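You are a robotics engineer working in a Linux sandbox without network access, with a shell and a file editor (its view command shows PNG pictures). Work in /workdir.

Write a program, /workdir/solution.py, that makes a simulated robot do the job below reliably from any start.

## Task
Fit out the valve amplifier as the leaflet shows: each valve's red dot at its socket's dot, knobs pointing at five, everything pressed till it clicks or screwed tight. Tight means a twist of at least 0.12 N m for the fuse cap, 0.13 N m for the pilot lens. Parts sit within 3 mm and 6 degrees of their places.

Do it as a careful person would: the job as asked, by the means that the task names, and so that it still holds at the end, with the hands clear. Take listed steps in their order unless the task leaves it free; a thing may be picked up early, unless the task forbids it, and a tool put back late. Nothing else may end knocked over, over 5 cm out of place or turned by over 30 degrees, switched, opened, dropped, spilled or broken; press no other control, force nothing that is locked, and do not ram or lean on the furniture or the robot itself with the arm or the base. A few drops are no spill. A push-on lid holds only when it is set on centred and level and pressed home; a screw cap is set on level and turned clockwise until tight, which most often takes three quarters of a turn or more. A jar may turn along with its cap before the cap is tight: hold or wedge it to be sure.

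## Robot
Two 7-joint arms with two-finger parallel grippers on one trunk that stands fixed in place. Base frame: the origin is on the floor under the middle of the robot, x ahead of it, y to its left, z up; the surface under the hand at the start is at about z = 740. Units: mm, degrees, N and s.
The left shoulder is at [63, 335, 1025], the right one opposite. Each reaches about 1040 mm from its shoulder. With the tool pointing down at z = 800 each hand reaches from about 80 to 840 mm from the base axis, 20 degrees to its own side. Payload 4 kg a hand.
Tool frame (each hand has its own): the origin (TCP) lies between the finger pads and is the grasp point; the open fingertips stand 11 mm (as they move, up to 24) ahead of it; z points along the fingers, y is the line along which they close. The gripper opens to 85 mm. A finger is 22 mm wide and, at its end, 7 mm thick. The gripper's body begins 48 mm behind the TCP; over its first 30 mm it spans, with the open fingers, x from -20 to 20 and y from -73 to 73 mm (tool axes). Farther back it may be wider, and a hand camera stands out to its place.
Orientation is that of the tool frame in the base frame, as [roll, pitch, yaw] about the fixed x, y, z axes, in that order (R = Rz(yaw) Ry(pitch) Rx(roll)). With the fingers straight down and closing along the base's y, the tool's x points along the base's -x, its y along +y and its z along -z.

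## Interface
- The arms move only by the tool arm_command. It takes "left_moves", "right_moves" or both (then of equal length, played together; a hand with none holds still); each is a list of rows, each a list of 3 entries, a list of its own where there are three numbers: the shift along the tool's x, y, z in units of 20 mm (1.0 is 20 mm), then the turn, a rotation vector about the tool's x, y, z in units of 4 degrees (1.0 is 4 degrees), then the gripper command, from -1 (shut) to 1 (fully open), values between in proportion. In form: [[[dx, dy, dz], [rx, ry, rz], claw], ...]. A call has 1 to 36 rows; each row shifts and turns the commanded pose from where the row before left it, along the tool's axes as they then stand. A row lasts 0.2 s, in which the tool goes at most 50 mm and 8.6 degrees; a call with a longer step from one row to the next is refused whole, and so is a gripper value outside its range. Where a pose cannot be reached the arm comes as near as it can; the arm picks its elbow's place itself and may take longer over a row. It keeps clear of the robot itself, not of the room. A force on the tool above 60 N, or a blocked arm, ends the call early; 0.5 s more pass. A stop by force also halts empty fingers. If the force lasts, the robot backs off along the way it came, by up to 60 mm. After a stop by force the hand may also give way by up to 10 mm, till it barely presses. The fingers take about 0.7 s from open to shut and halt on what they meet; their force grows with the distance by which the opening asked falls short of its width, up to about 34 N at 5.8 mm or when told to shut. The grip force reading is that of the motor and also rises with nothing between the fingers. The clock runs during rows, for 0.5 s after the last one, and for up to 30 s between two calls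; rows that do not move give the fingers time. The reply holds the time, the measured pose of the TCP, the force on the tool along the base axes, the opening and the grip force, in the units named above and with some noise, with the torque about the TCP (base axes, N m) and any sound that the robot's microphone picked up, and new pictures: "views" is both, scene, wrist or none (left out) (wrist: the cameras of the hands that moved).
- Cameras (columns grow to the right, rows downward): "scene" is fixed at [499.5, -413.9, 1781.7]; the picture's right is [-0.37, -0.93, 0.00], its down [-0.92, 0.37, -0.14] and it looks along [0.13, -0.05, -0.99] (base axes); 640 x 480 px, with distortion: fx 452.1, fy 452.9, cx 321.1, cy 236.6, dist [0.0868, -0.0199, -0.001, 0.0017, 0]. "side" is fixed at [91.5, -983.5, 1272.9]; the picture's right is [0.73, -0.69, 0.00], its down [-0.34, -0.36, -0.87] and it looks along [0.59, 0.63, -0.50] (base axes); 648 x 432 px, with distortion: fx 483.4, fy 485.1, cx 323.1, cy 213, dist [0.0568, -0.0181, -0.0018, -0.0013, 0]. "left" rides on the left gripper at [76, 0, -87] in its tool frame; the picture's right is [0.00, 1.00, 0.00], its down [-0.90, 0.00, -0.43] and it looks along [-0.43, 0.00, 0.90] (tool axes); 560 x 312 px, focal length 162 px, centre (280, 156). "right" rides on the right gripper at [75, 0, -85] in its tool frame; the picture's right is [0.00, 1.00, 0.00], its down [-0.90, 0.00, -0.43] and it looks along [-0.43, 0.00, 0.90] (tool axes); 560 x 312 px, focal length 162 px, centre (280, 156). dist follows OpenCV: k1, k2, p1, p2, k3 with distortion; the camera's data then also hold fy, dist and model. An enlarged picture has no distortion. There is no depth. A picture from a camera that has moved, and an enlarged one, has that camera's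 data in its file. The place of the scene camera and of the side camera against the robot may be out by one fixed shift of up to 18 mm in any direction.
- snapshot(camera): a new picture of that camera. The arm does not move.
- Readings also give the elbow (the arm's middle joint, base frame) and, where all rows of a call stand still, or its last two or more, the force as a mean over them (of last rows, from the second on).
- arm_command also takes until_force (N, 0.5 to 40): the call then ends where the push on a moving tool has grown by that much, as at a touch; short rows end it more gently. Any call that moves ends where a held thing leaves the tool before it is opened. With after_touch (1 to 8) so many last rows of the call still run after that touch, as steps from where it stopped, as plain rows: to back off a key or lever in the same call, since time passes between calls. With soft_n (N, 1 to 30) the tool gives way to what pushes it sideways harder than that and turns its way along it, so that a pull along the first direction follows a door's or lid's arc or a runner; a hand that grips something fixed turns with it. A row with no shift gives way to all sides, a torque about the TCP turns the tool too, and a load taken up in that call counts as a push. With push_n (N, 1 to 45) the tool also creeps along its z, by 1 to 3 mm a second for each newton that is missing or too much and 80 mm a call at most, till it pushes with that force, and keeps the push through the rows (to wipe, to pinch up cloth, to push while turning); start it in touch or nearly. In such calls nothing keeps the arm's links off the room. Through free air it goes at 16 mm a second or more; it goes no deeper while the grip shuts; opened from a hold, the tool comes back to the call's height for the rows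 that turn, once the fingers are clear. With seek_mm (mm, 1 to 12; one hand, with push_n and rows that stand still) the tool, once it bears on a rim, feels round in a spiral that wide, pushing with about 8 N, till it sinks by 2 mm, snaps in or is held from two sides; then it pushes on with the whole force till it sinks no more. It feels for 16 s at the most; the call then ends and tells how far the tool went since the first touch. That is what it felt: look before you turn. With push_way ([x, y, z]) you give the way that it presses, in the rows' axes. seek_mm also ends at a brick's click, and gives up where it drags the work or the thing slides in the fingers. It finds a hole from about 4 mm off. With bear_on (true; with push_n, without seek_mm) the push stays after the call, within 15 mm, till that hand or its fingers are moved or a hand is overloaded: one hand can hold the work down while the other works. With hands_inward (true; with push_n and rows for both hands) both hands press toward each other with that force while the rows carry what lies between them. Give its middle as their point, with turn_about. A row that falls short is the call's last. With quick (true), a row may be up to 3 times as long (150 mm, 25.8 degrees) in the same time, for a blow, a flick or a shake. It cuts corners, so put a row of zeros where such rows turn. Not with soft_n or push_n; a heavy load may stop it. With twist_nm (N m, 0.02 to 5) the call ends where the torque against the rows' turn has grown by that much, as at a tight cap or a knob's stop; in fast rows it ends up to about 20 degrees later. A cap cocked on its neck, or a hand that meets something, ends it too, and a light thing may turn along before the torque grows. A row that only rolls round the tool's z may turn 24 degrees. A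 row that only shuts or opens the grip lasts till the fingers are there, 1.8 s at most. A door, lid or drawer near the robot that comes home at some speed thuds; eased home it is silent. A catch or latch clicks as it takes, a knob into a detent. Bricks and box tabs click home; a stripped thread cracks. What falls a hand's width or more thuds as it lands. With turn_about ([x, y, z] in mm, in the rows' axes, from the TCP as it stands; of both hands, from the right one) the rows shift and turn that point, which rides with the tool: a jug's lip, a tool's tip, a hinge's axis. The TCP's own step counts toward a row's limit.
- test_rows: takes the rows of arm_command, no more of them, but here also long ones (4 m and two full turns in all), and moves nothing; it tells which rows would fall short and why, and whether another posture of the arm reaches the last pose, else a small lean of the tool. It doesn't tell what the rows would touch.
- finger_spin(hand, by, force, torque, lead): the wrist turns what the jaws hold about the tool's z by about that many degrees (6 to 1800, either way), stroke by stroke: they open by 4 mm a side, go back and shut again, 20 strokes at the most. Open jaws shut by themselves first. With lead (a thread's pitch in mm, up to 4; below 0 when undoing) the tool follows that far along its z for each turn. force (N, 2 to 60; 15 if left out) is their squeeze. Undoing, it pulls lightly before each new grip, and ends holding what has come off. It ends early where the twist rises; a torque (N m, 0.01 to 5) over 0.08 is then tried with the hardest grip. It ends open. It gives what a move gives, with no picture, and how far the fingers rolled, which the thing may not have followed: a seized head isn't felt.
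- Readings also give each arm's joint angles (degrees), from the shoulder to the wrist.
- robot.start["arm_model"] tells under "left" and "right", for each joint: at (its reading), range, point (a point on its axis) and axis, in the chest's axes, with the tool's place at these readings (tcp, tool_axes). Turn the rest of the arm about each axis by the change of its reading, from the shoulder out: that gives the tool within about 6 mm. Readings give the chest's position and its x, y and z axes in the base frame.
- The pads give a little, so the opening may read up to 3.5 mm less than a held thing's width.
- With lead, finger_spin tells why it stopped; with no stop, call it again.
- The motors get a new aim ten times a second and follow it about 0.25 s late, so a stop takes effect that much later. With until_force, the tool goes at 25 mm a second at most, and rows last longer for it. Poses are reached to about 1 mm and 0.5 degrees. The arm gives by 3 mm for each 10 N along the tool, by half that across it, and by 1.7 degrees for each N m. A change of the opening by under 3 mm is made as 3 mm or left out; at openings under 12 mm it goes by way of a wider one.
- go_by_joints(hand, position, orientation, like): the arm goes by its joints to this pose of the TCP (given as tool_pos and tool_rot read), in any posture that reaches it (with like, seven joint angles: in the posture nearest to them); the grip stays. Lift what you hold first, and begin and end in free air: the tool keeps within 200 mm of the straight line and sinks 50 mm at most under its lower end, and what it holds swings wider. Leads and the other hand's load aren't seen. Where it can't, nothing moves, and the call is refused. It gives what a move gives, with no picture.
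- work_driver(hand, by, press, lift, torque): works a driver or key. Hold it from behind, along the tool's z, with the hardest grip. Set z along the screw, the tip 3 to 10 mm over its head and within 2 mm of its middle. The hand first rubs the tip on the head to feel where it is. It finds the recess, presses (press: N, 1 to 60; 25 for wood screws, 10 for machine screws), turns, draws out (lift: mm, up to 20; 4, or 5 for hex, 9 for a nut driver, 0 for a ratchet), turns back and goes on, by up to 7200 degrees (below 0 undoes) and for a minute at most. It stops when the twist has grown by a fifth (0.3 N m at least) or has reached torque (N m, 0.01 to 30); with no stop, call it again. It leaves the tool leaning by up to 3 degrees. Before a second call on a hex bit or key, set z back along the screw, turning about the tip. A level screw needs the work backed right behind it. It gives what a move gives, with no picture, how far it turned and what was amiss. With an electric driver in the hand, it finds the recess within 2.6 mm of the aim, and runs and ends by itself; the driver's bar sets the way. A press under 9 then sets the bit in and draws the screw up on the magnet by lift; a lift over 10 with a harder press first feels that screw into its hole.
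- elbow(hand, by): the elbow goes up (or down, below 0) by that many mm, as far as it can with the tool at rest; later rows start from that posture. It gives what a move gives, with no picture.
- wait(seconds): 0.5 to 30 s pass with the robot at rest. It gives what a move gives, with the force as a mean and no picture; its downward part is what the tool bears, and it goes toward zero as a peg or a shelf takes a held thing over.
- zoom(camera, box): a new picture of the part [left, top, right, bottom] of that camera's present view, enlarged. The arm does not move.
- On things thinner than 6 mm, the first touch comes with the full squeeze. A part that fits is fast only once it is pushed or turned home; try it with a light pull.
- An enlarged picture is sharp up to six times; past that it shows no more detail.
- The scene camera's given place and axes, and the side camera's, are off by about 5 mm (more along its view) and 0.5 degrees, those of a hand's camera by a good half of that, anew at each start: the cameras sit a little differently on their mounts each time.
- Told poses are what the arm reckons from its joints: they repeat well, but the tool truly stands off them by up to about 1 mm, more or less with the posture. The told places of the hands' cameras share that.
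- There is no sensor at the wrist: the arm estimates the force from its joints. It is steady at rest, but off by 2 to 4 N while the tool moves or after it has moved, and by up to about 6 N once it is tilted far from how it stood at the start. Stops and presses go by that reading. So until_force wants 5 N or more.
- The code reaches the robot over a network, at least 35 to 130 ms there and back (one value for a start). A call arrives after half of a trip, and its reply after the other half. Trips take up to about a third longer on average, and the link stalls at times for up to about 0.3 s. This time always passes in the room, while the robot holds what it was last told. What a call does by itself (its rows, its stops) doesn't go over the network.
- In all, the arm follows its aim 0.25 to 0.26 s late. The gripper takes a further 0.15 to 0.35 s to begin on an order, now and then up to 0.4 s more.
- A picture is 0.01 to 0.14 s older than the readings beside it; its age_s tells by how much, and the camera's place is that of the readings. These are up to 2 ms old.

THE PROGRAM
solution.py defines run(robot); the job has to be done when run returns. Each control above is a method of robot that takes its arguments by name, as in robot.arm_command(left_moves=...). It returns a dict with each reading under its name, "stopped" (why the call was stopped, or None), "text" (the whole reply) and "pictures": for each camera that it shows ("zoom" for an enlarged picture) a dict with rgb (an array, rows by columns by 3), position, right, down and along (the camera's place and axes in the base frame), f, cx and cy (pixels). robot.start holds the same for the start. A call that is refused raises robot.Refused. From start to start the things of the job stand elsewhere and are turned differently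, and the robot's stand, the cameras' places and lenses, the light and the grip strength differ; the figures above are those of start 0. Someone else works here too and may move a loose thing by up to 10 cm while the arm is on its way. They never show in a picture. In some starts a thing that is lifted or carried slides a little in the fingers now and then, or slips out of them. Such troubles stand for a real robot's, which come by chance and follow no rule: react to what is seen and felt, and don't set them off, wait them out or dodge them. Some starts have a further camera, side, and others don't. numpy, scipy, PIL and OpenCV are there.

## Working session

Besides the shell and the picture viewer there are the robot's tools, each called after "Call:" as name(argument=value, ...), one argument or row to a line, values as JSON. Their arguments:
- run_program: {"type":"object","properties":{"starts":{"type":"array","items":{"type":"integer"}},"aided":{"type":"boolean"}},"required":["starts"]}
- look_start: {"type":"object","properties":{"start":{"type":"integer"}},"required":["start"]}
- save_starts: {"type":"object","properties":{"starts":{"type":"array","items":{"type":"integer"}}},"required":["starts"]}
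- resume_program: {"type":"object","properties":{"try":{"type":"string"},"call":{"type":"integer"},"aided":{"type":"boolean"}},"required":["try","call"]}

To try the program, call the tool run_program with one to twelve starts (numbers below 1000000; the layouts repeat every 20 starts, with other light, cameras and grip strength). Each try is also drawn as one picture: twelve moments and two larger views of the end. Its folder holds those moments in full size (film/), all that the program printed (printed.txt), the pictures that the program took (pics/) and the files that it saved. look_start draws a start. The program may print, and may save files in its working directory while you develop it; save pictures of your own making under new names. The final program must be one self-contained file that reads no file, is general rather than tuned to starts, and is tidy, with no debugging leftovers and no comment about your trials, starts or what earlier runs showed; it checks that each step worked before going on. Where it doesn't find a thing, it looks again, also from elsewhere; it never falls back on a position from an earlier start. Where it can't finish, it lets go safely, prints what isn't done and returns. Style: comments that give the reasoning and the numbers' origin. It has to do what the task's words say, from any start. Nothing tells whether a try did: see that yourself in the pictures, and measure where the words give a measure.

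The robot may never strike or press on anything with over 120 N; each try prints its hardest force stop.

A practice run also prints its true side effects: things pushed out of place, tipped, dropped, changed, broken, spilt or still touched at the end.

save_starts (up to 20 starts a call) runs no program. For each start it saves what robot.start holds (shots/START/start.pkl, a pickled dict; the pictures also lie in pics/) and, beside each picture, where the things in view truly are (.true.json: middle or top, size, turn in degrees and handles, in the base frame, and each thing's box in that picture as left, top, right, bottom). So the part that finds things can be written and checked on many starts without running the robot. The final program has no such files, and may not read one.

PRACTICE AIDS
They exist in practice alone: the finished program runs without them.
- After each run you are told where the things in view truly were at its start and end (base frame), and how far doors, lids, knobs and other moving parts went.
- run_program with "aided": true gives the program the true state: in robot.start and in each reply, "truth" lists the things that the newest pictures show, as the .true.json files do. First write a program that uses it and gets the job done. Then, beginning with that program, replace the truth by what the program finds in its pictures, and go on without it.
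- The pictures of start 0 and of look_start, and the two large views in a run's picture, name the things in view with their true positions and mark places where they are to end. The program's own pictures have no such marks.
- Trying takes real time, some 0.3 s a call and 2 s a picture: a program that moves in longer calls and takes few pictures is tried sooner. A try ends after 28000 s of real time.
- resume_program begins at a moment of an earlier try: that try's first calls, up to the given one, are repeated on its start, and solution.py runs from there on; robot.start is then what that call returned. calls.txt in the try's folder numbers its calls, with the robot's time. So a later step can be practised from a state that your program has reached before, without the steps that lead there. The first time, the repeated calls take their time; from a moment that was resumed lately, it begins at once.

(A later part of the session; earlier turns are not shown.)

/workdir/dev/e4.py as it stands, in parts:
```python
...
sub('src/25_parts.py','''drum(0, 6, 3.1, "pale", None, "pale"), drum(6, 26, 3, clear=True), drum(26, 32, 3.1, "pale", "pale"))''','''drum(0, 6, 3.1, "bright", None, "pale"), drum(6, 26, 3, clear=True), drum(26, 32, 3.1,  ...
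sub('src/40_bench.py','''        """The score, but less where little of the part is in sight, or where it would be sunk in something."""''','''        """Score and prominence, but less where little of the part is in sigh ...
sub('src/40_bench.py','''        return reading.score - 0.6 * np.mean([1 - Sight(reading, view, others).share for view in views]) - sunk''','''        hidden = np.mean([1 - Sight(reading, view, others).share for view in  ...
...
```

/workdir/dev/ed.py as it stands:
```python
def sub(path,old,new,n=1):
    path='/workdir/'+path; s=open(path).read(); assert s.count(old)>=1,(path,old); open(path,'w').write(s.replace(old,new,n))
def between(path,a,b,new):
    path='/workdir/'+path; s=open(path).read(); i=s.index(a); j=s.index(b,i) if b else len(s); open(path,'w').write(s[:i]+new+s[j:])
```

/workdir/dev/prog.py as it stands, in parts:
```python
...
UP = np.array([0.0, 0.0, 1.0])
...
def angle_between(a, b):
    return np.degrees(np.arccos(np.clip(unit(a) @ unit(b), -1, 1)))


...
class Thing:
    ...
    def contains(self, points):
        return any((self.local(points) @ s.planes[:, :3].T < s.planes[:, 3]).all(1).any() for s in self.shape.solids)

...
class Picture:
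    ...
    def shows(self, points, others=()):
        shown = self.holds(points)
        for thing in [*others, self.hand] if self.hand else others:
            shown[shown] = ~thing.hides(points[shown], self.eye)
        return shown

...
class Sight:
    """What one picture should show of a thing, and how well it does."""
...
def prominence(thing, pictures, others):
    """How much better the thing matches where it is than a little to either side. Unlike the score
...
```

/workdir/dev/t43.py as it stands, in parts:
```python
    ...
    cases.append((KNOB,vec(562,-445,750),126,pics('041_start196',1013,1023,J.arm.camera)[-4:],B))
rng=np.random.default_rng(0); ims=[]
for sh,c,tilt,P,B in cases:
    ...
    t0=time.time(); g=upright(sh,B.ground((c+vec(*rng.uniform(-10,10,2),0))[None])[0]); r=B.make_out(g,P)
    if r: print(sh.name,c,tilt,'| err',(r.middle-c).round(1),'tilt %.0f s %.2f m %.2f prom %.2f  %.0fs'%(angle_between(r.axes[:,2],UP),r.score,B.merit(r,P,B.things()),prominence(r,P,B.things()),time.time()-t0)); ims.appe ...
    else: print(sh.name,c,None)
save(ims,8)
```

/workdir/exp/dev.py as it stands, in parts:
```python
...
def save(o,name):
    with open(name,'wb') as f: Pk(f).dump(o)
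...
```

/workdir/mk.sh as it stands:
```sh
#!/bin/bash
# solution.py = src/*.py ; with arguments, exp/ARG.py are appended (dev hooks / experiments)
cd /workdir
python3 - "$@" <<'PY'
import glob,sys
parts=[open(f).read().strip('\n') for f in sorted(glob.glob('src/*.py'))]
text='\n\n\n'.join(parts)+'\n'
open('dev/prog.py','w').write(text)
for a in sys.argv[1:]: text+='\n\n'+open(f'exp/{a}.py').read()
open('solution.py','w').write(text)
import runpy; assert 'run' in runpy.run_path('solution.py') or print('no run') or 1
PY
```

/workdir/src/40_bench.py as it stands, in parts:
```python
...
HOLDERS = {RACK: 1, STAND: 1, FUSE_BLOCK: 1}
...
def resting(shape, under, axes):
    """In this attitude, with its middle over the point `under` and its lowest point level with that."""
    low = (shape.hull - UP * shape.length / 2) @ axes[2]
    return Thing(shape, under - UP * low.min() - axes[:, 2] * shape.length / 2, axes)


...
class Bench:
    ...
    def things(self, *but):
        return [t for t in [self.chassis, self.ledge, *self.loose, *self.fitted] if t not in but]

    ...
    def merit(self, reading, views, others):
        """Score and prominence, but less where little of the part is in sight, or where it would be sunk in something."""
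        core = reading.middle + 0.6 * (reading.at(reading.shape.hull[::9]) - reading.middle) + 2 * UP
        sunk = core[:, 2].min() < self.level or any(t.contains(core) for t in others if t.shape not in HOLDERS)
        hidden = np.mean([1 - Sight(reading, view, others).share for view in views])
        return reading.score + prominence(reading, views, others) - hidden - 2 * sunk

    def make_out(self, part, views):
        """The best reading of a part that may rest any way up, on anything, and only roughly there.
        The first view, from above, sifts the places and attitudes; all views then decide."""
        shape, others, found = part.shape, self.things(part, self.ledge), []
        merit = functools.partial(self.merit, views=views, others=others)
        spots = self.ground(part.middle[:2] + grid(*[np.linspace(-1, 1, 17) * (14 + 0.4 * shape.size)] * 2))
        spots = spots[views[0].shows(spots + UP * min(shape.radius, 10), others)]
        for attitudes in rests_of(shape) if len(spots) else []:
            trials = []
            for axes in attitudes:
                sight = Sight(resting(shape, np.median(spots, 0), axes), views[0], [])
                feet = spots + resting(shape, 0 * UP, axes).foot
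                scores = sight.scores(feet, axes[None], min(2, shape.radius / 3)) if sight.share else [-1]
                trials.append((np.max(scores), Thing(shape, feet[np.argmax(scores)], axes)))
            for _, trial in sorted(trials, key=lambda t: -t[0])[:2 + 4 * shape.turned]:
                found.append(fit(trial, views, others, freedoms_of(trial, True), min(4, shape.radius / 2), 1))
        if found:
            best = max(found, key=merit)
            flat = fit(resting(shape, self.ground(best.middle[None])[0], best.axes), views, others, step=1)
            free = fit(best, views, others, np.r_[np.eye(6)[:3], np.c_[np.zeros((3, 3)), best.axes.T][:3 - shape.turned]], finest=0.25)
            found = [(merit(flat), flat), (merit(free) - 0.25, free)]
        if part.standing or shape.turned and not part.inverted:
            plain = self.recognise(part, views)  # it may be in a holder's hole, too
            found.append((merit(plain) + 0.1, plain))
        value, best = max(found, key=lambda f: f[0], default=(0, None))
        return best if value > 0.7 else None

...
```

View /workdir/v/a.png

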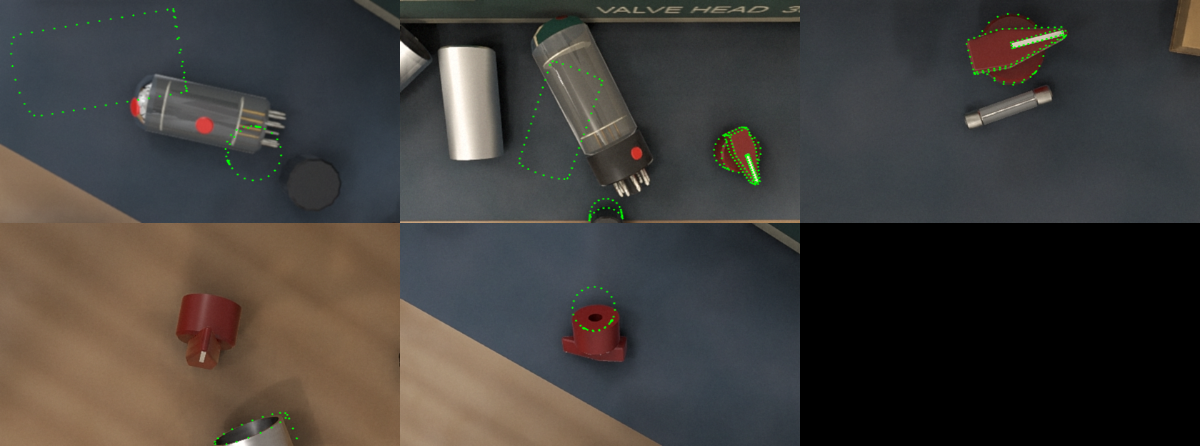

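```bash
cd /workdir/dev; cat > e5.py <<'E'
from ed import *
sub('src/40_bench.py','''any(t.contains(core) for t in others if t.shape not in HOLDERS)''','''any(t.contains(core) for t in [self.chassis, *self.fitted])''')
sub('src/40_bench.py','''        """The best reading of a part that may rest any way up, on anything, and only roughly there.
        The first view, from above, sifts the places and attitudes; all views then decide."""''','''        """The best reading of a part that may rest any way up, on anything, and only roughly there.
        The first view is from above and is seldom blocked, so it weighs most in the sifting."""''')
sub('src/40_bench.py','''                sight = Sight(resting(shape, np.median(spots, 0), axes), views[0], [])
                feet = spots + resting(shape, 0 * UP, axes).foot
                scores = sight.scores(feet, axes[None], min(2, shape.radius / 3)) if sight.share else [-1]
''','''                sights = [Sight(resting(shape, np.median(spots, 0), axes), view, []) for view in views]
                feet, scores = spots + resting(shape, 0 * UP, axes).foot, np.zeros(len(spots))
                for sight in [s for s in sights[:1] + sights if s.share]:
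                    scores += sight.scores(feet, axes[None], min(2, shape.radius / 3))
''')
sub('src/40_bench.py','spots[views[0].shows(spots + UP * min(shape.radius, 10), others)]','spots[views[0].shows(spots + UP * min(shape.radius, 10), [self.chassis, *self.fitted])]')
sub('dev/t43.py','rng=np.random.default_rng(0)','rng=np.random.default_rng(int(sys.argv[-1]))')
sub('dev/t43.py',"    if r: print(","    if r and np.linalg.norm(r.middle-c)<3 and abs(angle_between(r.axes[:,2],UP)-tilt)<6: print('ok %.2f %.0fs'%(prominence(r,P,B.things()),time.time()-t0),end='; ')\n    elif r: print(")
sub('dev/t43.py','save(ims,8)','')
E
python3 e5.py; cd ..; ./mk.sh dev job; cd dev; (for s in 0 2; do python3 t43.py - all $s; echo; done > /tmp/a.txt 2>&1) & for s in 1 3; do python3 t43.py - all $s; echo; done; wait; cat /tmp/a.txt
```

```text
ok 0.55 9s; ok 0.50 8s; ok 0.60 4s; ok 1.14 4s; ok 0.39 9s; ok 0.59 8s; ok 0.58 7s; ok 0.75 9s; ok 0.43 9s; preamp valve [ 484. -392.  765.] 179 | err [-0.5  1.4 -6.6] tilt 177 s 0.51 m 1.08 prom 0.57  9s
ok 0.67 4s; ok 1.35 6s; ok 1.10 30s; ok 0.95 26s; ok 0.55 8s; ok 0.47 3s; ok 1.51 4s; fuse [ 692. -479.  810.] 0 | err [-0.6  0.1  4.6] tilt 0 s 0.79 m 1.48 prom 0.69  4s
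ok 1.36 3s; ok 1.11 22s; 
ok 0.56 8s; ok 0.50 7s; ok 0.60 3s; ok 1.14 4s; ok 0.37 8s; ok 0.59 8s; ok 0.58 7s; ok 0.75 7s; ok 0.43 7s; preamp valve [ 484. -392.  765.] 179 | err [-0.9  1.5 -6.4] tilt 177 s 0.50 m 1.05 prom 0.55  7s
ok 0.67 3s; fuse [ 589. -633.  743.] 90 | err [ 8.8 -3.9  0.3] tilt 90 s 0.77 m 1.40 prom 0.90  4s
ok 1.10 25s; ok 0.95 24s; ok 0.55 7s; ok 0.47 3s; ok 1.51 4s; fuse [ 692. -479.  810.] 0 | err [-0.5  0.3  4.6] tilt 1 s 0.79 m 1.46 prom 0.68  4s
ok 1.36 3s; ok 1.11 21s; 
ok 0.55 8s; ok 0.51 8s; ok 0.60 4s; ok 1.14 4s; ok 0.37 9s; ok 0.59 8s; ok 0.58 7s; ok 0.75 9s; ok 0.43 8s; preamp valve [ 484. -392.  765.] 179 | err [ 0.2 -0.4 -7.1] tilt 178 s 0.51 m 1.07 prom 0.56  8s
ok 0.67 3s; fuse [ 589. -633.  743.] 90 | err [ 9.3 -2.7  0.3] tilt 90 s 0.75 m 1.34 prom 1.03  5s
ok 1.10 28s; ok 0.95 27s; ok 0.55 8s; ok 0.46 3s; ok 1.51 4s; fuse [ 692. -479.  810.] 0 | err [-0.5  0.3  4.6] tilt 0 s 0.79 m 1.47 prom 0.69  4s
ok 1.36 3s; ok 1.10 22s; 
ok 0.56 8s; ok 0.52 8s; ok 0.59 3s; ok 1.14 4s; ok 0.39 8s; ok 0.59 8s; ok 0.58 7s; ok 0.75 7s; ok 0.44 7s; preamp valve [ 484. -392.  765.] 179 | err [-0.7 -0.9 -5.9] tilt 178 s 0.48 m 1.01 prom 0.53  7s
ok 0.67 3s; ok 1.35 4s; ok 1.10 26s; ok 0.95 24s; ok 0.55 7s; ok 0.47 3s; ok 1.51 4s; fuse [ 692. -479.  810.] 0 | err [-0.5  0.2  4.6] tilt 1 s 0.79 m 1.48 prom 0.68  4s
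ok 1.36 4s; ok 1.10 22s; 
```

```bash
cd /workdir && ls && wc -l src/*.py && cat mk.sh && cat exp/dev.py exp/job.py exp/dropper.py exp/rec.py && cat lg.sh sl.sh rl.sh
```

```text
b.sh
dev
exp
lg.sh
mk.sh
mont.py
pics
rect.py
rl.sh
runs
shots
sl.sh
solution.py
src
src_bak1
start0
v
    16 src/00_head.py
    65 src/10_base.py
   161 src/20_shapes.py
    55 src/25_parts.py
   205 src/30_pictures.py
   300 src/40_bench.py
    50 src/45_relief.py
   141 src/50_arm.py
   148 src/55_holds.py
   312 src/60_looking.py
   210 src/70_moving.py
   249 src/80_fitting.py
    19 src/90_run.py
  1931 total
#!/bin/bash
# solution.py = src/*.py ; with arguments, exp/ARG.py are appended (dev hooks / experiments)
cd /workdir
python3 - "$@" <<'PY'
import glob,sys
parts=[open(f).read().strip('\n') for f in sorted(glob.glob('src/*.py'))]
text='\n\n\n'.join(parts)+'\n'
open('dev/prog.py','w').write(text)
for a in sys.argv[1:]: text+='\n\n'+open(f'exp/{a}.py').read()
open('solution.py','w').write(text)
import runpy; assert 'run' in runpy.run_path('solution.py') or print('no run') or 1
PY
import pickle,time,os,sys,traceback,io
np.set_printoptions(precision=1,suppress=True,linewidth=220)
T0=time.time(); LIMIT=2700
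def say(*a): print('%4d %3d'%(time.time()-T0,DEV.calls),*a,file=open('log.txt','a'))
SHAPES={v.name:v for v in list(globals().values()) if isinstance(v,Shape)}
class Pk(pickle.Pickler):
    def persistent_id(s,o):
        if isinstance(o,Shape) and SHAPES.get(o.name) is o: return o.name
        if o is Hold: return '#Hold'
        if isinstance(o,Rb): return '#robot'
        if isinstance(o,Relief): return '#none'
    def reducer_override(s,o):
        if type(o).__module__==Thing.__module__ and not isinstance(o,(type,tuple)) and hasattr(o,'__dict__') and not callable(o):
            d=dict(o.__dict__)
            if isinstance(o,Picture): d['layers']=None; d.pop('tone',None)
            if 'reliefs' in d: d['reliefs']={}
            return (eval,('__import__("builtins").DEVNEW("%s")'%type(o).__name__,),d)
        return NotImplemented
class Un(pickle.Unpickler):
    def persistent_load(s,k): return DEV if k=='#robot' else Hold if k=='#Hold' else None if k=='#none' else SHAPES[k]
import builtins; builtins.DEVNEW=lambda n:object.__new__(globals()[n])
def save(o,name):
    with open(name,'wb') as f: Pk(f).dump(o)
def restore(name): return Un(open(name,'rb')).load()
class Rb:
    calls=0; truth=[]; known=[]; pics=0; verbose=False
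    def __init__(s,robot): s.robot=robot; s.start=robot.start
    def __getattr__(s,n):
        f=getattr(s.robot,n)
        if not callable(f) or isinstance(f,type): return f
        def g(**k):
            if time.time()-T0>LIMIT: raise TimeoutError
            r=f(**k); s.calls+=1
            if r.get('truth'):
                s.truth=r['truth']
                for x in s.truth:
                    m=[o for o in s.known if o['name']==x['name'] and np.linalg.norm(vec(*o['centre'])-x['centre'])<18]
                    if m:
                        o=m[0]
                        if np.linalg.norm(vec(*o['centre'])-x['centre'])>1.5 or abs(o['tilt']-x['tilt'])>=3 or (x['tilt']<45 and x['name'][-4:] in('alve','knob','rail') and abs(wrap(o['yaw']-x['yaw']))>=3):
                            say('MOVED',x['name'],o['centre'],o['yaw'],o['tilt'],'->',x['centre'],x['yaw'],x['tilt']); o.update(x)
                    else: s.known.append(dict(x))
            if 'right_tool_pos' in r:
                extra=[l for l in r['text'].split('\n') if not l.startswith(('left_','right_','clock','chest','right joints allow','left joints allow','truth'))]
                opts={a:b for a,b in k.items() if a not in('right_moves','left_moves','views','push_way','like')}
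                if s.verbose or opts or r['stopped'] or 'heard' in r['text']:
                    say('     ',n[:6],opts,np.array(r['right_tool_pos']),'F',np.array(r['right_force']),'w',r['right_width'],[e[:110] for e in extra if e])
            return r
        return g
DEV=Rb.__new__(Rb)
def desc(t):
    if t is None: return None
    s='%s %s %s s%.2f'%(t.shape.name,t.middle,'yaw%.1f'%t.yaw if t.standing else 'L%.0f'%azimuth_of(t.axes[:,2]),t.score)
    T=[x for x in DEV.truth if np.linalg.norm(vec(*x['centre'])-t.middle)<25 and x['name'][-4:]==t.shape.name[-4:]]
    return s+''.join(' [T %s %s y%s t%s]'%('',(vec(*x['centre'])-t.middle),x['yaw'],x['tilt']) for x in T)
def show(x):
    if isinstance(x,Thing): return desc(x)
    if isinstance(x,Picture): return 'pic'
    if isinstance(x,Shape): return x.name
    if isinstance(x,(list,tuple)): return '('+', '.join(str(show(y)) for y in x[:8])+')'
    if isinstance(x,np.ndarray) and x.shape==(3,3): return 'A%s'%angles_of(x)
    if isinstance(x,np.ndarray) and x.size>12: return 'arr'
    if isinstance(x,float): return '%.2f'%x
    return x
def trace(cls,*names):
    for n in names:
        def mk(f,n):
            def g(self,*a,**k):
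                say('>',n,*map(show,a))
                try: r=f(self,*a,**k)
                except Trouble as e: say('!',n,e); raise
                if r is not None: say('<',n,show(r))
                return r
            return g
        if hasattr(cls,n): setattr(cls,n,mk(getattr(cls,n),n))
def park(robot):
    s=robot.start; R=Rotation.from_euler('xyz',s['left_tool_rot'],degrees=True).as_matrix()
    robot.arm_command(left_moves=[[list(map(float,R.T@(vec(380,480,1080)-s['left_tool_pos'])/16/20)),[0,0,0],1]]*16,views='none')
trace(Scout,'examine','look_again'); trace(Mover,'grasp','put_down','nudge','restage'); trace(Fitter,'install','inspect','recover','make_room','fit_part')
_fp=Fitter.fit_part
def fit_part(s,h): _fp(s,h); save(s,'ck_%d.pkl'%DEV.calls)
Fitter.fit_part=fit_part
_ts=Scout.take_stock
def take_stock(s,*a):
    _ts(s,*a); say('STOCK missing',{k.name:s.bench.missing(k) for k in {**HOLDERS,**KIT} if s.bench.missing(k)}); save(s,'ck_%d.pkl'%DEV.calls)
Scout.take_stock=take_stock
def spy(s):
    if not DEV.truth or not s.held: return
    DEV.snapshot(camera='right'); c=s.carried(); T=[x for x in DEV.truth if x['name'][-4:]==c.shape.name[-4:] and np.linalg.norm(vec(*x['centre'])-c.middle)<40]
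    say('INHAND',c.shape.name,'A',angles_of(s.arm.axes),'w',s.arm.width,[(vec(*x['centre'])-c.middle,x['yaw'],x['tilt']) for x in T],'yaw %.0f'%c.yaw)
    DEV.known[:]=[o for o in DEV.known if np.linalg.norm(vec(*o['centre'])-c.middle)>40 or o['name'][-4:]!=c.shape.name[-4:]]
_tv=Scout.travel
def travel(s,*a): _tv(s,*a); spy(s)
Scout.travel=travel
_run=run
def run(robot):
    DEV.__init__(robot); r=open('/workdir/dev/resume.txt').read().split(); DEV.verbose='v' in r
    try:
        if robot.start['clock']>0:
            J=restore('/workdir/runs/%s/ck_%s.pkl'%tuple(r[:2])); J=J[0] if isinstance(J,tuple) else J; DEV.calls=int(r[1]); J.__class__=Fitter; J.arm.clicked=False
            for s in STEPS[len(J.bench.fitted):]: J.fit_part(J.home_of(*s))
        else: _run(DEV)
    except Exception: say('CRASH',traceback.format_exc()[-900:]); print('CRASH')
# dev only: opens the fingers at a random moment of a carry
import random
class Dropper:
    armed=False; rng=random.Random(0)
_follow=Arm.follow; _travel=Scout.travel
def travel(s,position,axes):
    if s.held and Dropper.armed and Dropper.rng.random()<0.7:
        Dropper.armed=False; arm=s.arm; send=arm.send; f=Dropper.rng.random()
        def cut(rows,**o):
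            del arm.send
            k=int(f*max(len(rows)-6,0)); claw=float(np.clip((arm.width+14)/42.5-1,-1,1))
            r=[[*row,-1.0 if i<k else claw] for i,row in enumerate(rows[:k+4])]
            arm.read(s.robot.arm_command(right_moves=r,views='none')); arm.aim=arm.position,arm.axes
            arm.grip(0); say('DROPPED',s.held.shape.name,'row',k,'of',len(rows),s.carried().middle)
            arm.stopped='the held thing left the tool'
        arm.send=cut
    return _travel(s,position,axes)
Scout.travel=travel
trace(Scout,'find_fallen')
def run(robot):
    DEV.__init__(robot); rng=Dropper.rng; rng.seed(int(robot.start['right_tool_pos'][0]*10)); small=rng.random()<SMALL
    try:
        park_left_arm(DEV); J=Fitter(DEV); J.take_stock(J.find_chassis())
        for st in STEPS[9 if small else 0:-2]:
            Dropper.armed=rng.random()<(0.3 if st[0] in (RECTIFIER,POWER,PREAMP,CAN) else 0.9 if small else 0.5)
            try: J.fit_part(J.home_of(*st))
            except Trouble as e:
                say('GAVE UP',e); save(J,'ck_%d.pkl'%DEV.calls)
                if J.held: J.let_go(J.arm.width+7)
                for t in J.bench.parts(*KIT):
                    if t.upset: J.bench.replace(t); J.bench.fitted.append(t)
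    except Exception: say('CRASH',traceback.format_exc()[-900:]); print('CRASH')
SMALL=0.6
#!/bin/bash
# lg.sh RUNPREFIX [from] [n] ; G=extra grep -v pattern ; P=only lines matching
for r in runs/$1*; do echo "== $r"; sed -n '/STOCK/,$p' $r/log.txt | grep -v '8} .*\[\]$\|> inspect\|DONE\|> exam\|> approach\|> grasp\|> put_down\|< install'"${G:+\\|$G}" | grep "${P:-.}" | sed "s/stopped in row [0-9]* (right hand): the force on the tool changed by as much as was asked[^']*/TOUCH/; s/stopped in row 10 (right hand): it sank[^']*/SANK/; s/the right tool went since the first touch:/went/; s/ valve//g; s/Hold(.*//; s/ s0.00//g; s/arm_co //; s/array//g; s/'//g; s/  */ /g; s/\[ /[/g; s/ \]/]/g; s/^ *[0-9]* //" | cut -c1-${W:-200} | tail -n +${2:-1} | head -${3:-80}; done
sl () 
{ 
    awk -v a=$2 -v b=$3 '$2>=a && $2<=b' runs/$1/log.txt | grep -v '> exam\|> grasp\|> inspect\|> put_down' | sed "s/stopped in row [0-9]* (right hand): the force on the tool changed by as much as was asked[^']*/TOUCH/; s/stopped in row 10 (right hand): it sank[^']*/SANK/; s/the right tool went since the first touch:/went/; s/ valve//g; s/ s0.00//g; s/arm_co //; s/array//g; s/'//g; s/  */ /g; s/\[ /[/g; s/ \]/]/g; s/^ *[0-9]* //" | cut -c1-${W:-190}
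}
sl "$@"
#!/bin/bash
# recovery log: rl.sh RUN [fromcall] [tocall]
awk -v a=${2:-0} -v b=${3:-99999} '$2>=a && $2<=b' runs/$1/log.txt | awk '/DROPPED/{on=1} /> fit_part/{on=0} on||/ ! |GAVE|CRASH/' | grep -v 'arm_co\|finger\|> exam\|> grasp\|inspect\|> put_down\|< install\|> recover\|MOVED\|INHAND\|> make_room\|< make_room'"${G:+\\|$G}" | sed "s/ valve//g; s/ s0.00//g; s/array//g; s/'//g; s/  */ /g; s/\[ /[/g; s/ \]/]/g; s/^ *[0-9]* //; s/the held thing left the tool/DROP/" | cut -c1-${W:-125}
```

```bash
cd /workdir && cat src/00_head.py src/10_base.py src/20_shapes.py src/25_parts.py
```

```text
"""Fits out the valve amplifier with the right arm, in the leaflet's order.

Every thing is a small model of convex solids. The same models are matched to the hand camera's
pictures, tell what hides what, and make a height map that the hand is kept above.
Units: mm, degrees, N.
"""
import collections
import contextlib
import functools
import itertools

import cv2
import numpy as np
from scipy import ndimage
from scipy.optimize import least_squares
from scipy.spatial.transform import Rotation
UP = np.array([0.0, 0.0, 1.0])


class Trouble(Exception):
    """A step did not work; the caller looks again and tries once more."""

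    def __init__(self, text, *lost):
        super().__init__(text)
        self.lost = lost  # the things that may no longer be where they were


def vec(*values):
    return np.array(values, float)


def unit(v):
    return v / (np.linalg.norm(v, axis=-1, keepdims=True) + 1e-12)


def ramp(x, low, high):
    return np.clip((x - low) / (high - low), 0, 1)


def turn(axis, degrees):
    return Rotation.from_rotvec(unit(np.asarray(axis, float)) * np.radians(degrees)).as_matrix()


def level(azimuth):
    """The level unit vector (or vectors) with this azimuth."""
    a = np.radians(azimuth)
    return np.stack([np.cos(a), np.sin(a), 0 * a], -1)


def azimuth_of(v):
    return np.degrees(np.arctan2(v[1], v[0]))


def wrap(degrees, about=0.0):
    return (degrees - about + 180) % 360 - 180 + about


def angle_between(a, b):
    return np.degrees(np.arccos(np.clip(unit(a) @ unit(b), -1, 1)))


def grid(*ranges):
    """All combinations of the given values, one to a row."""
    return np.stack(np.meshgrid(*ranges, indexing="ij"), -1).reshape(-1, len(ranges)).astype(float)


def attitude(heading, pitch=0.0, roll=0.0):
    """The tool's axes. With pitch and roll zero the fingers point down and the camera is on the
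    side of `heading`. Pitch swings the fingers toward that side and keeps the closing line level;
    roll tips the closing line."""
    angles = np.stack(np.broadcast_arrays(heading, roll, np.negative(pitch)), -1)
    turnings = Rotation.from_euler("ZXY", angles.reshape(-1, 3), degrees=True).as_matrix()
    return turnings.reshape(*angles.shape, 3) * [1, -1, -1]


def angles_of(axes):
    """Heading, pitch and roll: the inverse of attitude()."""
    heading = azimuth_of(axes[:, 1]) + 90
    roll = -np.degrees(np.arcsin(np.clip(axes[2, 1], -1, 1)))
    fingers = (turn(UP, heading) @ turn([1, 0, 0], roll)).T @ axes[:, 2]
    return vec(wrap(heading), np.degrees(np.arctan2(fingers[0], -fingers[2])), roll)
# ---------------------------------------------------------------- shapes

COLOURS = ("grey", "smoky", "bright", "pale", "black", "white", "red", "green", "brown", "pine", "gold", "glint")
SHINY = ("grey", "smoky", "bright", "pale", "black", "brown")  # seen at a slant, these only mirror or let through what is around them


def spread(length, step):
    """Fractions at the middles of equal pieces of about `step`."""
    n = max(1, round(length / step))
    return (np.arange(n) + 0.5) / n


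class Solid:
    """A convex stack of polygons, with sample points on its skin and its edges. The colours are
    those of the bottom, of each band and of the top; None where the look can't be foretold."""

    def __init__(self, rings, colours, step, clear=False):
        self.corners, self.colours, self.clear = np.concatenate(rings), colours, clear
        n = len(rings[0])
        lid = unit(rings[-1].mean(0) - rings[0].mean(0))
        # The bottom and the top are bands that shrink to a point.
        rings = [0 * rings[0] + rings[0].mean(0), *rings, 0 * rings[-1] + rings[-1].mean(0)]
        normals, offsets, skin, edges = [], [], [], []
        for band, (low, high) in enumerate(zip(rings, rings[1:])):
            low2, high2 = np.roll(low, -1, 0), np.roll(high, -1, 0)
            cap = band in (0, len(colours) - 1)
            normals.append(np.tile(lid if band else -lid, (n, 1)) if cap else unit(np.cross(high2 - low, high - low2)))
            offsets.append(np.sum(normals[-1] * low, 1))
            rise = spread(np.linalg.norm(high - low, axis=1).mean(), step)[:, None]
            for i in range(n):
                face, up = band * n + i, high[i] - low[i]
                across = spread(max(np.linalg.norm(low2[i] - low[i]), np.linalg.norm(high2[i] - high[i])), step)
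                da, db = (low2[i] - low[i]) / len(across), (high2[i] - high[i]) / len(across)
                for s in across * len(across):
                    a, b = low[i] + s * da, high[i] + s * db
                    area = np.linalg.norm(np.cross(da + rise * (db - da), b - a), axis=1) / len(rise)
                    skin.append(np.c_[a + rise * (b - a), area, 0 * area + face, 0 * area + band])
                    edges += [[*a, *da, face, face - n]] if band else []
                edges += [] if cap else [[*(low[i] + t * up), *up / len(rise), face, band * n + (i - 1) % n] for t in rise]
        self.normals, self.offsets = np.concatenate(normals), np.concatenate(offsets)
        self.skin, self.edges = np.concatenate(skin), np.array(edges)
        self.faces = self.edges[:, 6:].astype(int)
        self.sharp = np.prod(self.normals[self.faces], 1).sum(1) < 0.8
        self.planes = np.c_[self.normals, self.offsets][n - 1:1 - n]

    def crossing(self, points, ways):
        """Where the lines point + t * way enter and leave; they miss where that is out of order."""
        slope = ways @ self.planes[:, :3].T
        t = (self.planes[:, 3] - points @ self.planes[:, :3].T) / np.where(np.abs(slope) < 1e-9, 1e-9, slope)
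        return np.where(slope <= -1e-9, t, -1e9).max(1), np.where(slope > -1e-9, t, 1e9).min(1)


def lathe(outline, colours, at=(0, 0), clear=False):
    """A round solid from (height, radius) pairs."""
    rings = [level(np.arange(20) * 18.0) * radius + [*at, height] for height, radius in outline]
    return Solid(rings, colours, np.clip(outline[0][1] / 3.5, 1.5, 8), clear)


def drum(low, high, radius, side=None, top=None, bottom=None, **how):
    return lathe([(low, radius), (high, radius)], (bottom, side, top), **how)


def prism(polygon, zs, side=None, top=None, step=8.0):
    return Solid([np.c_[polygon, [z] * len(polygon)] for z in zs], (None, side, top), step)


def block(xs, ys, zs, side=None, top=None, step=8.0):
    (x0, x1), (y0, y1) = sorted(xs), sorted(ys)
    return prism([(x0, y0), (x1, y0), (x1, y1), (x0, y1)], zs, side, top, step)


class Shape:
    """Solids in a frame of their own: the origin is the middle of the foot, z the upright axis."""

    def __init__(self, name, *solids, turned=True, droop=0.0, dot=None):
        self.name, self.solids = name, solids
        self.turned = turned  # it looks the same from all round
        self.droop = droop  # lying, its top end is lower by this angle
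        self.dot = dot  # radius and height of a valve's red dot on its side
        corners = np.concatenate([s.corners for s in solids])
        self.length = corners[:, 2].max()
        self.radius = np.linalg.norm(corners[:, :2], axis=1).max()
        self.size = np.linalg.norm(corners - UP * self.length / 2, axis=1).max()
        self.hull = np.concatenate([s.edges[:, :3] for s in solids] + [s.skin[:, :3] for s in solids])

    def hides(self, points, eye, own=False):
        ways = unit(eye - points)
        hidden = np.zeros(len(points), bool)
        for solid in self.solids:
            if not (own and solid.clear):
                enter, leave = solid.crossing(points, ways)
                hidden |= (leave > np.maximum(enter, 0) + 1.5) & (enter < np.linalg.norm(eye - points, axis=1))
        return hidden

    def seen_from(self, eye):
        """The skin (point, colour, weight) and the edges (point, way across, weight) in sight. A
        band weighs as the root of its apparent area, so that small marks have a say too."""
        skin, edges = [np.zeros((0, 5))], []
        for solid in self.solids:
            slant = np.sum(solid.normals[solid.skin[:, 4].astype(int)] * unit(eye - solid.skin[:, :3]), 1)
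            for band, colour in enumerate(solid.colours):
                area = solid.skin[:, 3] * slant * (ramp(slant, 0.45, 0.8) if colour in SHINY else 1)
                chosen = np.flatnonzero((solid.skin[:, 5] == band) & (area > 0)) if colour else []
                if len(chosen):
                    chosen = chosen[~self.hides(solid.skin[chosen, :3], eye, True)]
                    weight = area[chosen] / np.sqrt(area[chosen].sum() + 20)
                    skin.append(np.c_[solid.skin[chosen, :3], np.full(len(chosen), COLOURS.index(colour)), weight])
            one, other = (solid.normals @ eye > solid.offsets)[solid.faces].T
            shown = solid.edges[(one != other) | (one & solid.sharp & (not solid.clear))]
            across = np.cross(shown[:, 3:6], unit(eye - shown[:, :3]))
            edges.append(np.c_[shown[:, :3], unit(across), np.linalg.norm(across, axis=1)])
        edges = np.concatenate(edges)
        return np.concatenate(skin), edges[~self.hides(edges[:, :3], eye, True)]


class Thing:
    """A shape at a place. The x axis points to a valve's dot, or along a knob's pointer."""

    def __init__(self, shape, foot, axes):
        self.shape, self.foot, self.axes = shape, foot, axes
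        self.score, self.checked = 0.0, False  # how well it matches, and whether that was seen from close by
        self.upset = False  # it has fallen or been knocked, and may rest any way up

    @property
    def middle(self):
        return self.at(UP * self.shape.length / 2)

    @property
    def top(self):
        return self.at(UP * self.shape.length)

    @property
    def standing(self):
        return self.axes[2, 2] > 0.7

    @property
    def inverted(self):
        return self.axes[2, 2] < -0.7

    @property
    def yaw(self):
        return azimuth_of(self.axes[:, 0])

    def at(self, local):
        return self.foot + local @ self.axes.T

    def local(self, points):
        return (points - self.foot) @ self.axes

    def moved(self, shift, turning=np.eye(3)):
        return Thing(self.shape, self.middle + shift + turning @ (self.foot - self.middle), turning @ self.axes)

    def contains(self, points):
        return any((self.local(points) @ s.planes[:, :3].T < s.planes[:, 3]).all(1).any() for s in self.shape.solids)

    def hides(self, points, eye):
        ways = unit(points - eye)
        near = np.linalg.norm(np.cross(ways, self.middle - eye), axis=1) < self.shape.size
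        if near.any():
            near[near] = self.shape.hides(self.local(points[near]), self.local(eye))
        return near
# ---------------------------------------------------------------- the kit
# Sizes were measured on enlarged pictures of the parts, to about half a millimetre.


def valve(name, base, radius, length, micas, droop, dot):
    """Pins and base, clear glass, gold rods up to the grey anode between two mica discs, a mirrored dome."""
    start, shoulder = base[-1].corners[:, 2].max(), length - 0.55 * radius
    dome = [(shoulder + 0.55 * radius * np.sin(a), radius * np.cos(a)) for a in (0, 0.45, 0.9, 1.35)]
    return Shape(name, *base, drum(start, shoulder, radius, clear=True), drum(start + 1, micas[0] - 1.5, 2.8, "gold"),
                 drum(*micas, 0.68 * radius, "smoky"), *[drum(h - 0.5, h + 0.5, radius - 2.2, "glint") for h in micas],
                 lathe(dome, (None, None, "grey", "bright", "grey")), droop=droop, dot=dot)


RECTIFIER = valve("rectifier valve", [drum(0, 12, 9.5), drum(12, 31, 16.5, "brown")], 14.5, 86, (41.5, 70.5), 3.5, (16.5, 22))
POWER = valve("power valve", [drum(0, 12, 9.5), drum(12, 31, 16.5, "black")], 15.5, 100, (41.5, 83.5), 2, (16.5, 22))
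PREAMP = valve("preamp valve", [drum(0, 7, 6.2, bottom="smoky")], 10.5, 56, (16.8, 44.3), 1, (10.5, 28.8))
CAN = Shape("shield can", drum(0, 56, 14.5, "bright", "bright", "black"))
BULB = Shape("pilot bulb", drum(0, 10, 4.4),
             lathe([(10, 4.4), (15, 5.3), (20, 5.2), (23.5, 3.7), (25, 1.5)], (None, *["white"] * 5)))
FUSE = Shape("fuse", drum(0, 6, 3.1, "bright", None, "pale"), drum(6, 26, 3, clear=True), drum(26, 32, 3.1, "bright", "pale"))
LENS = Shape("pilot lens", drum(0, 12, 9.5, "grey"), lathe([(12, 9.5), (25, 9.5), (29, 5.5)], (None, *["green"] * 3)))
CAP = Shape("fuse cap", drum(0, 20.5, 9.7, "black", "black", "black"))
KNOB = Shape("knob", drum(0, 13, 11.1, "red", "red", "red"),
             prism([(-13.6, -5), (-2.5, -5.75), (17.5, -1.2), (17.5, 1.2), (-2.5, 5.75), (-13.6, 5)], (13, 21), "red", "red", 2),
             block((0, 16.4), (-0.9, 0.9), (21, 21.2), None, "white", 1.5), turned=False)
RACK = Shape("valve rack", block((-91, 91), (-56, 56), (0, 22), None, "pine"), turned=False)
STAND = Shape("rail stand", block((-40.5, 40.5), (-63, 63), (0, 20), None, "pine"), turned=False)
FUSE_BLOCK = Shape("fuse block", block((-48.5, 48.5), (-20, 20), (0, 16), None, "pine", 5), turned=False)


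def rod(start, end):
    """A piece of a rail's chromed tube, in its x-z plane."""
    ring = level(np.arange(20) * 18.0) @ turn([0, 1, 0], np.degrees(np.arctan2(end[0] - start[0], end[1] - start[1]))).T * 4
    return Solid([ring + (x, 0, z) for x, z in (start, end)], (None, "bright", None), 3)


# A rail's x axis lies along its bar. Its bends have a radius of 16.
ARCH = [(-48, 120), (-45.9, 128), (-40, 133.9), (-32, 136), (32, 136), (40, 133.9), (45.9, 128), (48, 120)]
RAIL = Shape("guard rail", *[drum(0, 120, 4, "bright", at=(x, 0)) for x in (-48, 48)],
             *map(rod, ARCH, ARCH[1:]), turned=False)

PLATE = 53.5  # the chassis plate above the bench
# Places on the plate, from its middle: x to the rear, y to the left.
OCTAL_SOCKETS = [(55, 47), (55, -4), (55, -55)]
NOVAL_SOCKETS = [(-6, 20), (-6, -32), (-6, -84)]
SOCKET_DOTS = np.array([(x - 25.5, y, 0) for x, y in OCTAL_SOCKETS] + [(x - 20, y, 0) for x, y in NOVAL_SOCKETS])
FUSE_HOLDER, PILOT_HOLDER = (-12, 100), (-62, 100)
SHAFTS = [(-65, 30), (-65, -35), (-65, -100)]
RAIL_PLACES = [(0, -167), (0, 167)]  # the far one first, or the near one would be in its way
CHASSIS = Shape("chassis", block((-95, 95), (-180, 180), (-PLATE, 0), step=40),
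                block((27, 88), (82, 154), (0, 62), step=40), block((30, 88), (-154, -92), (0, 56), step=40),
                *[drum(0, 12.8, 16.5, at=p) for p in OCTAL_SOCKETS], *[drum(0, 14.3, 12, at=p) for p in NOVAL_SOCKETS],
                drum(0, 8, 11, at=FUSE_HOLDER), drum(0, 8.5, 11, at=PILOT_HOLDER), *[drum(0, 15, 5, at=p) for p in SHAFTS])
# The ledge behind the chassis and the leaflet on it, in the chassis' frame.
LEDGE = Shape("ledge", block((128, 250), (-700, 700), (-PLATE, 30), step=200), block((145, 250), (-230, 220), (30, 200), step=200))
```

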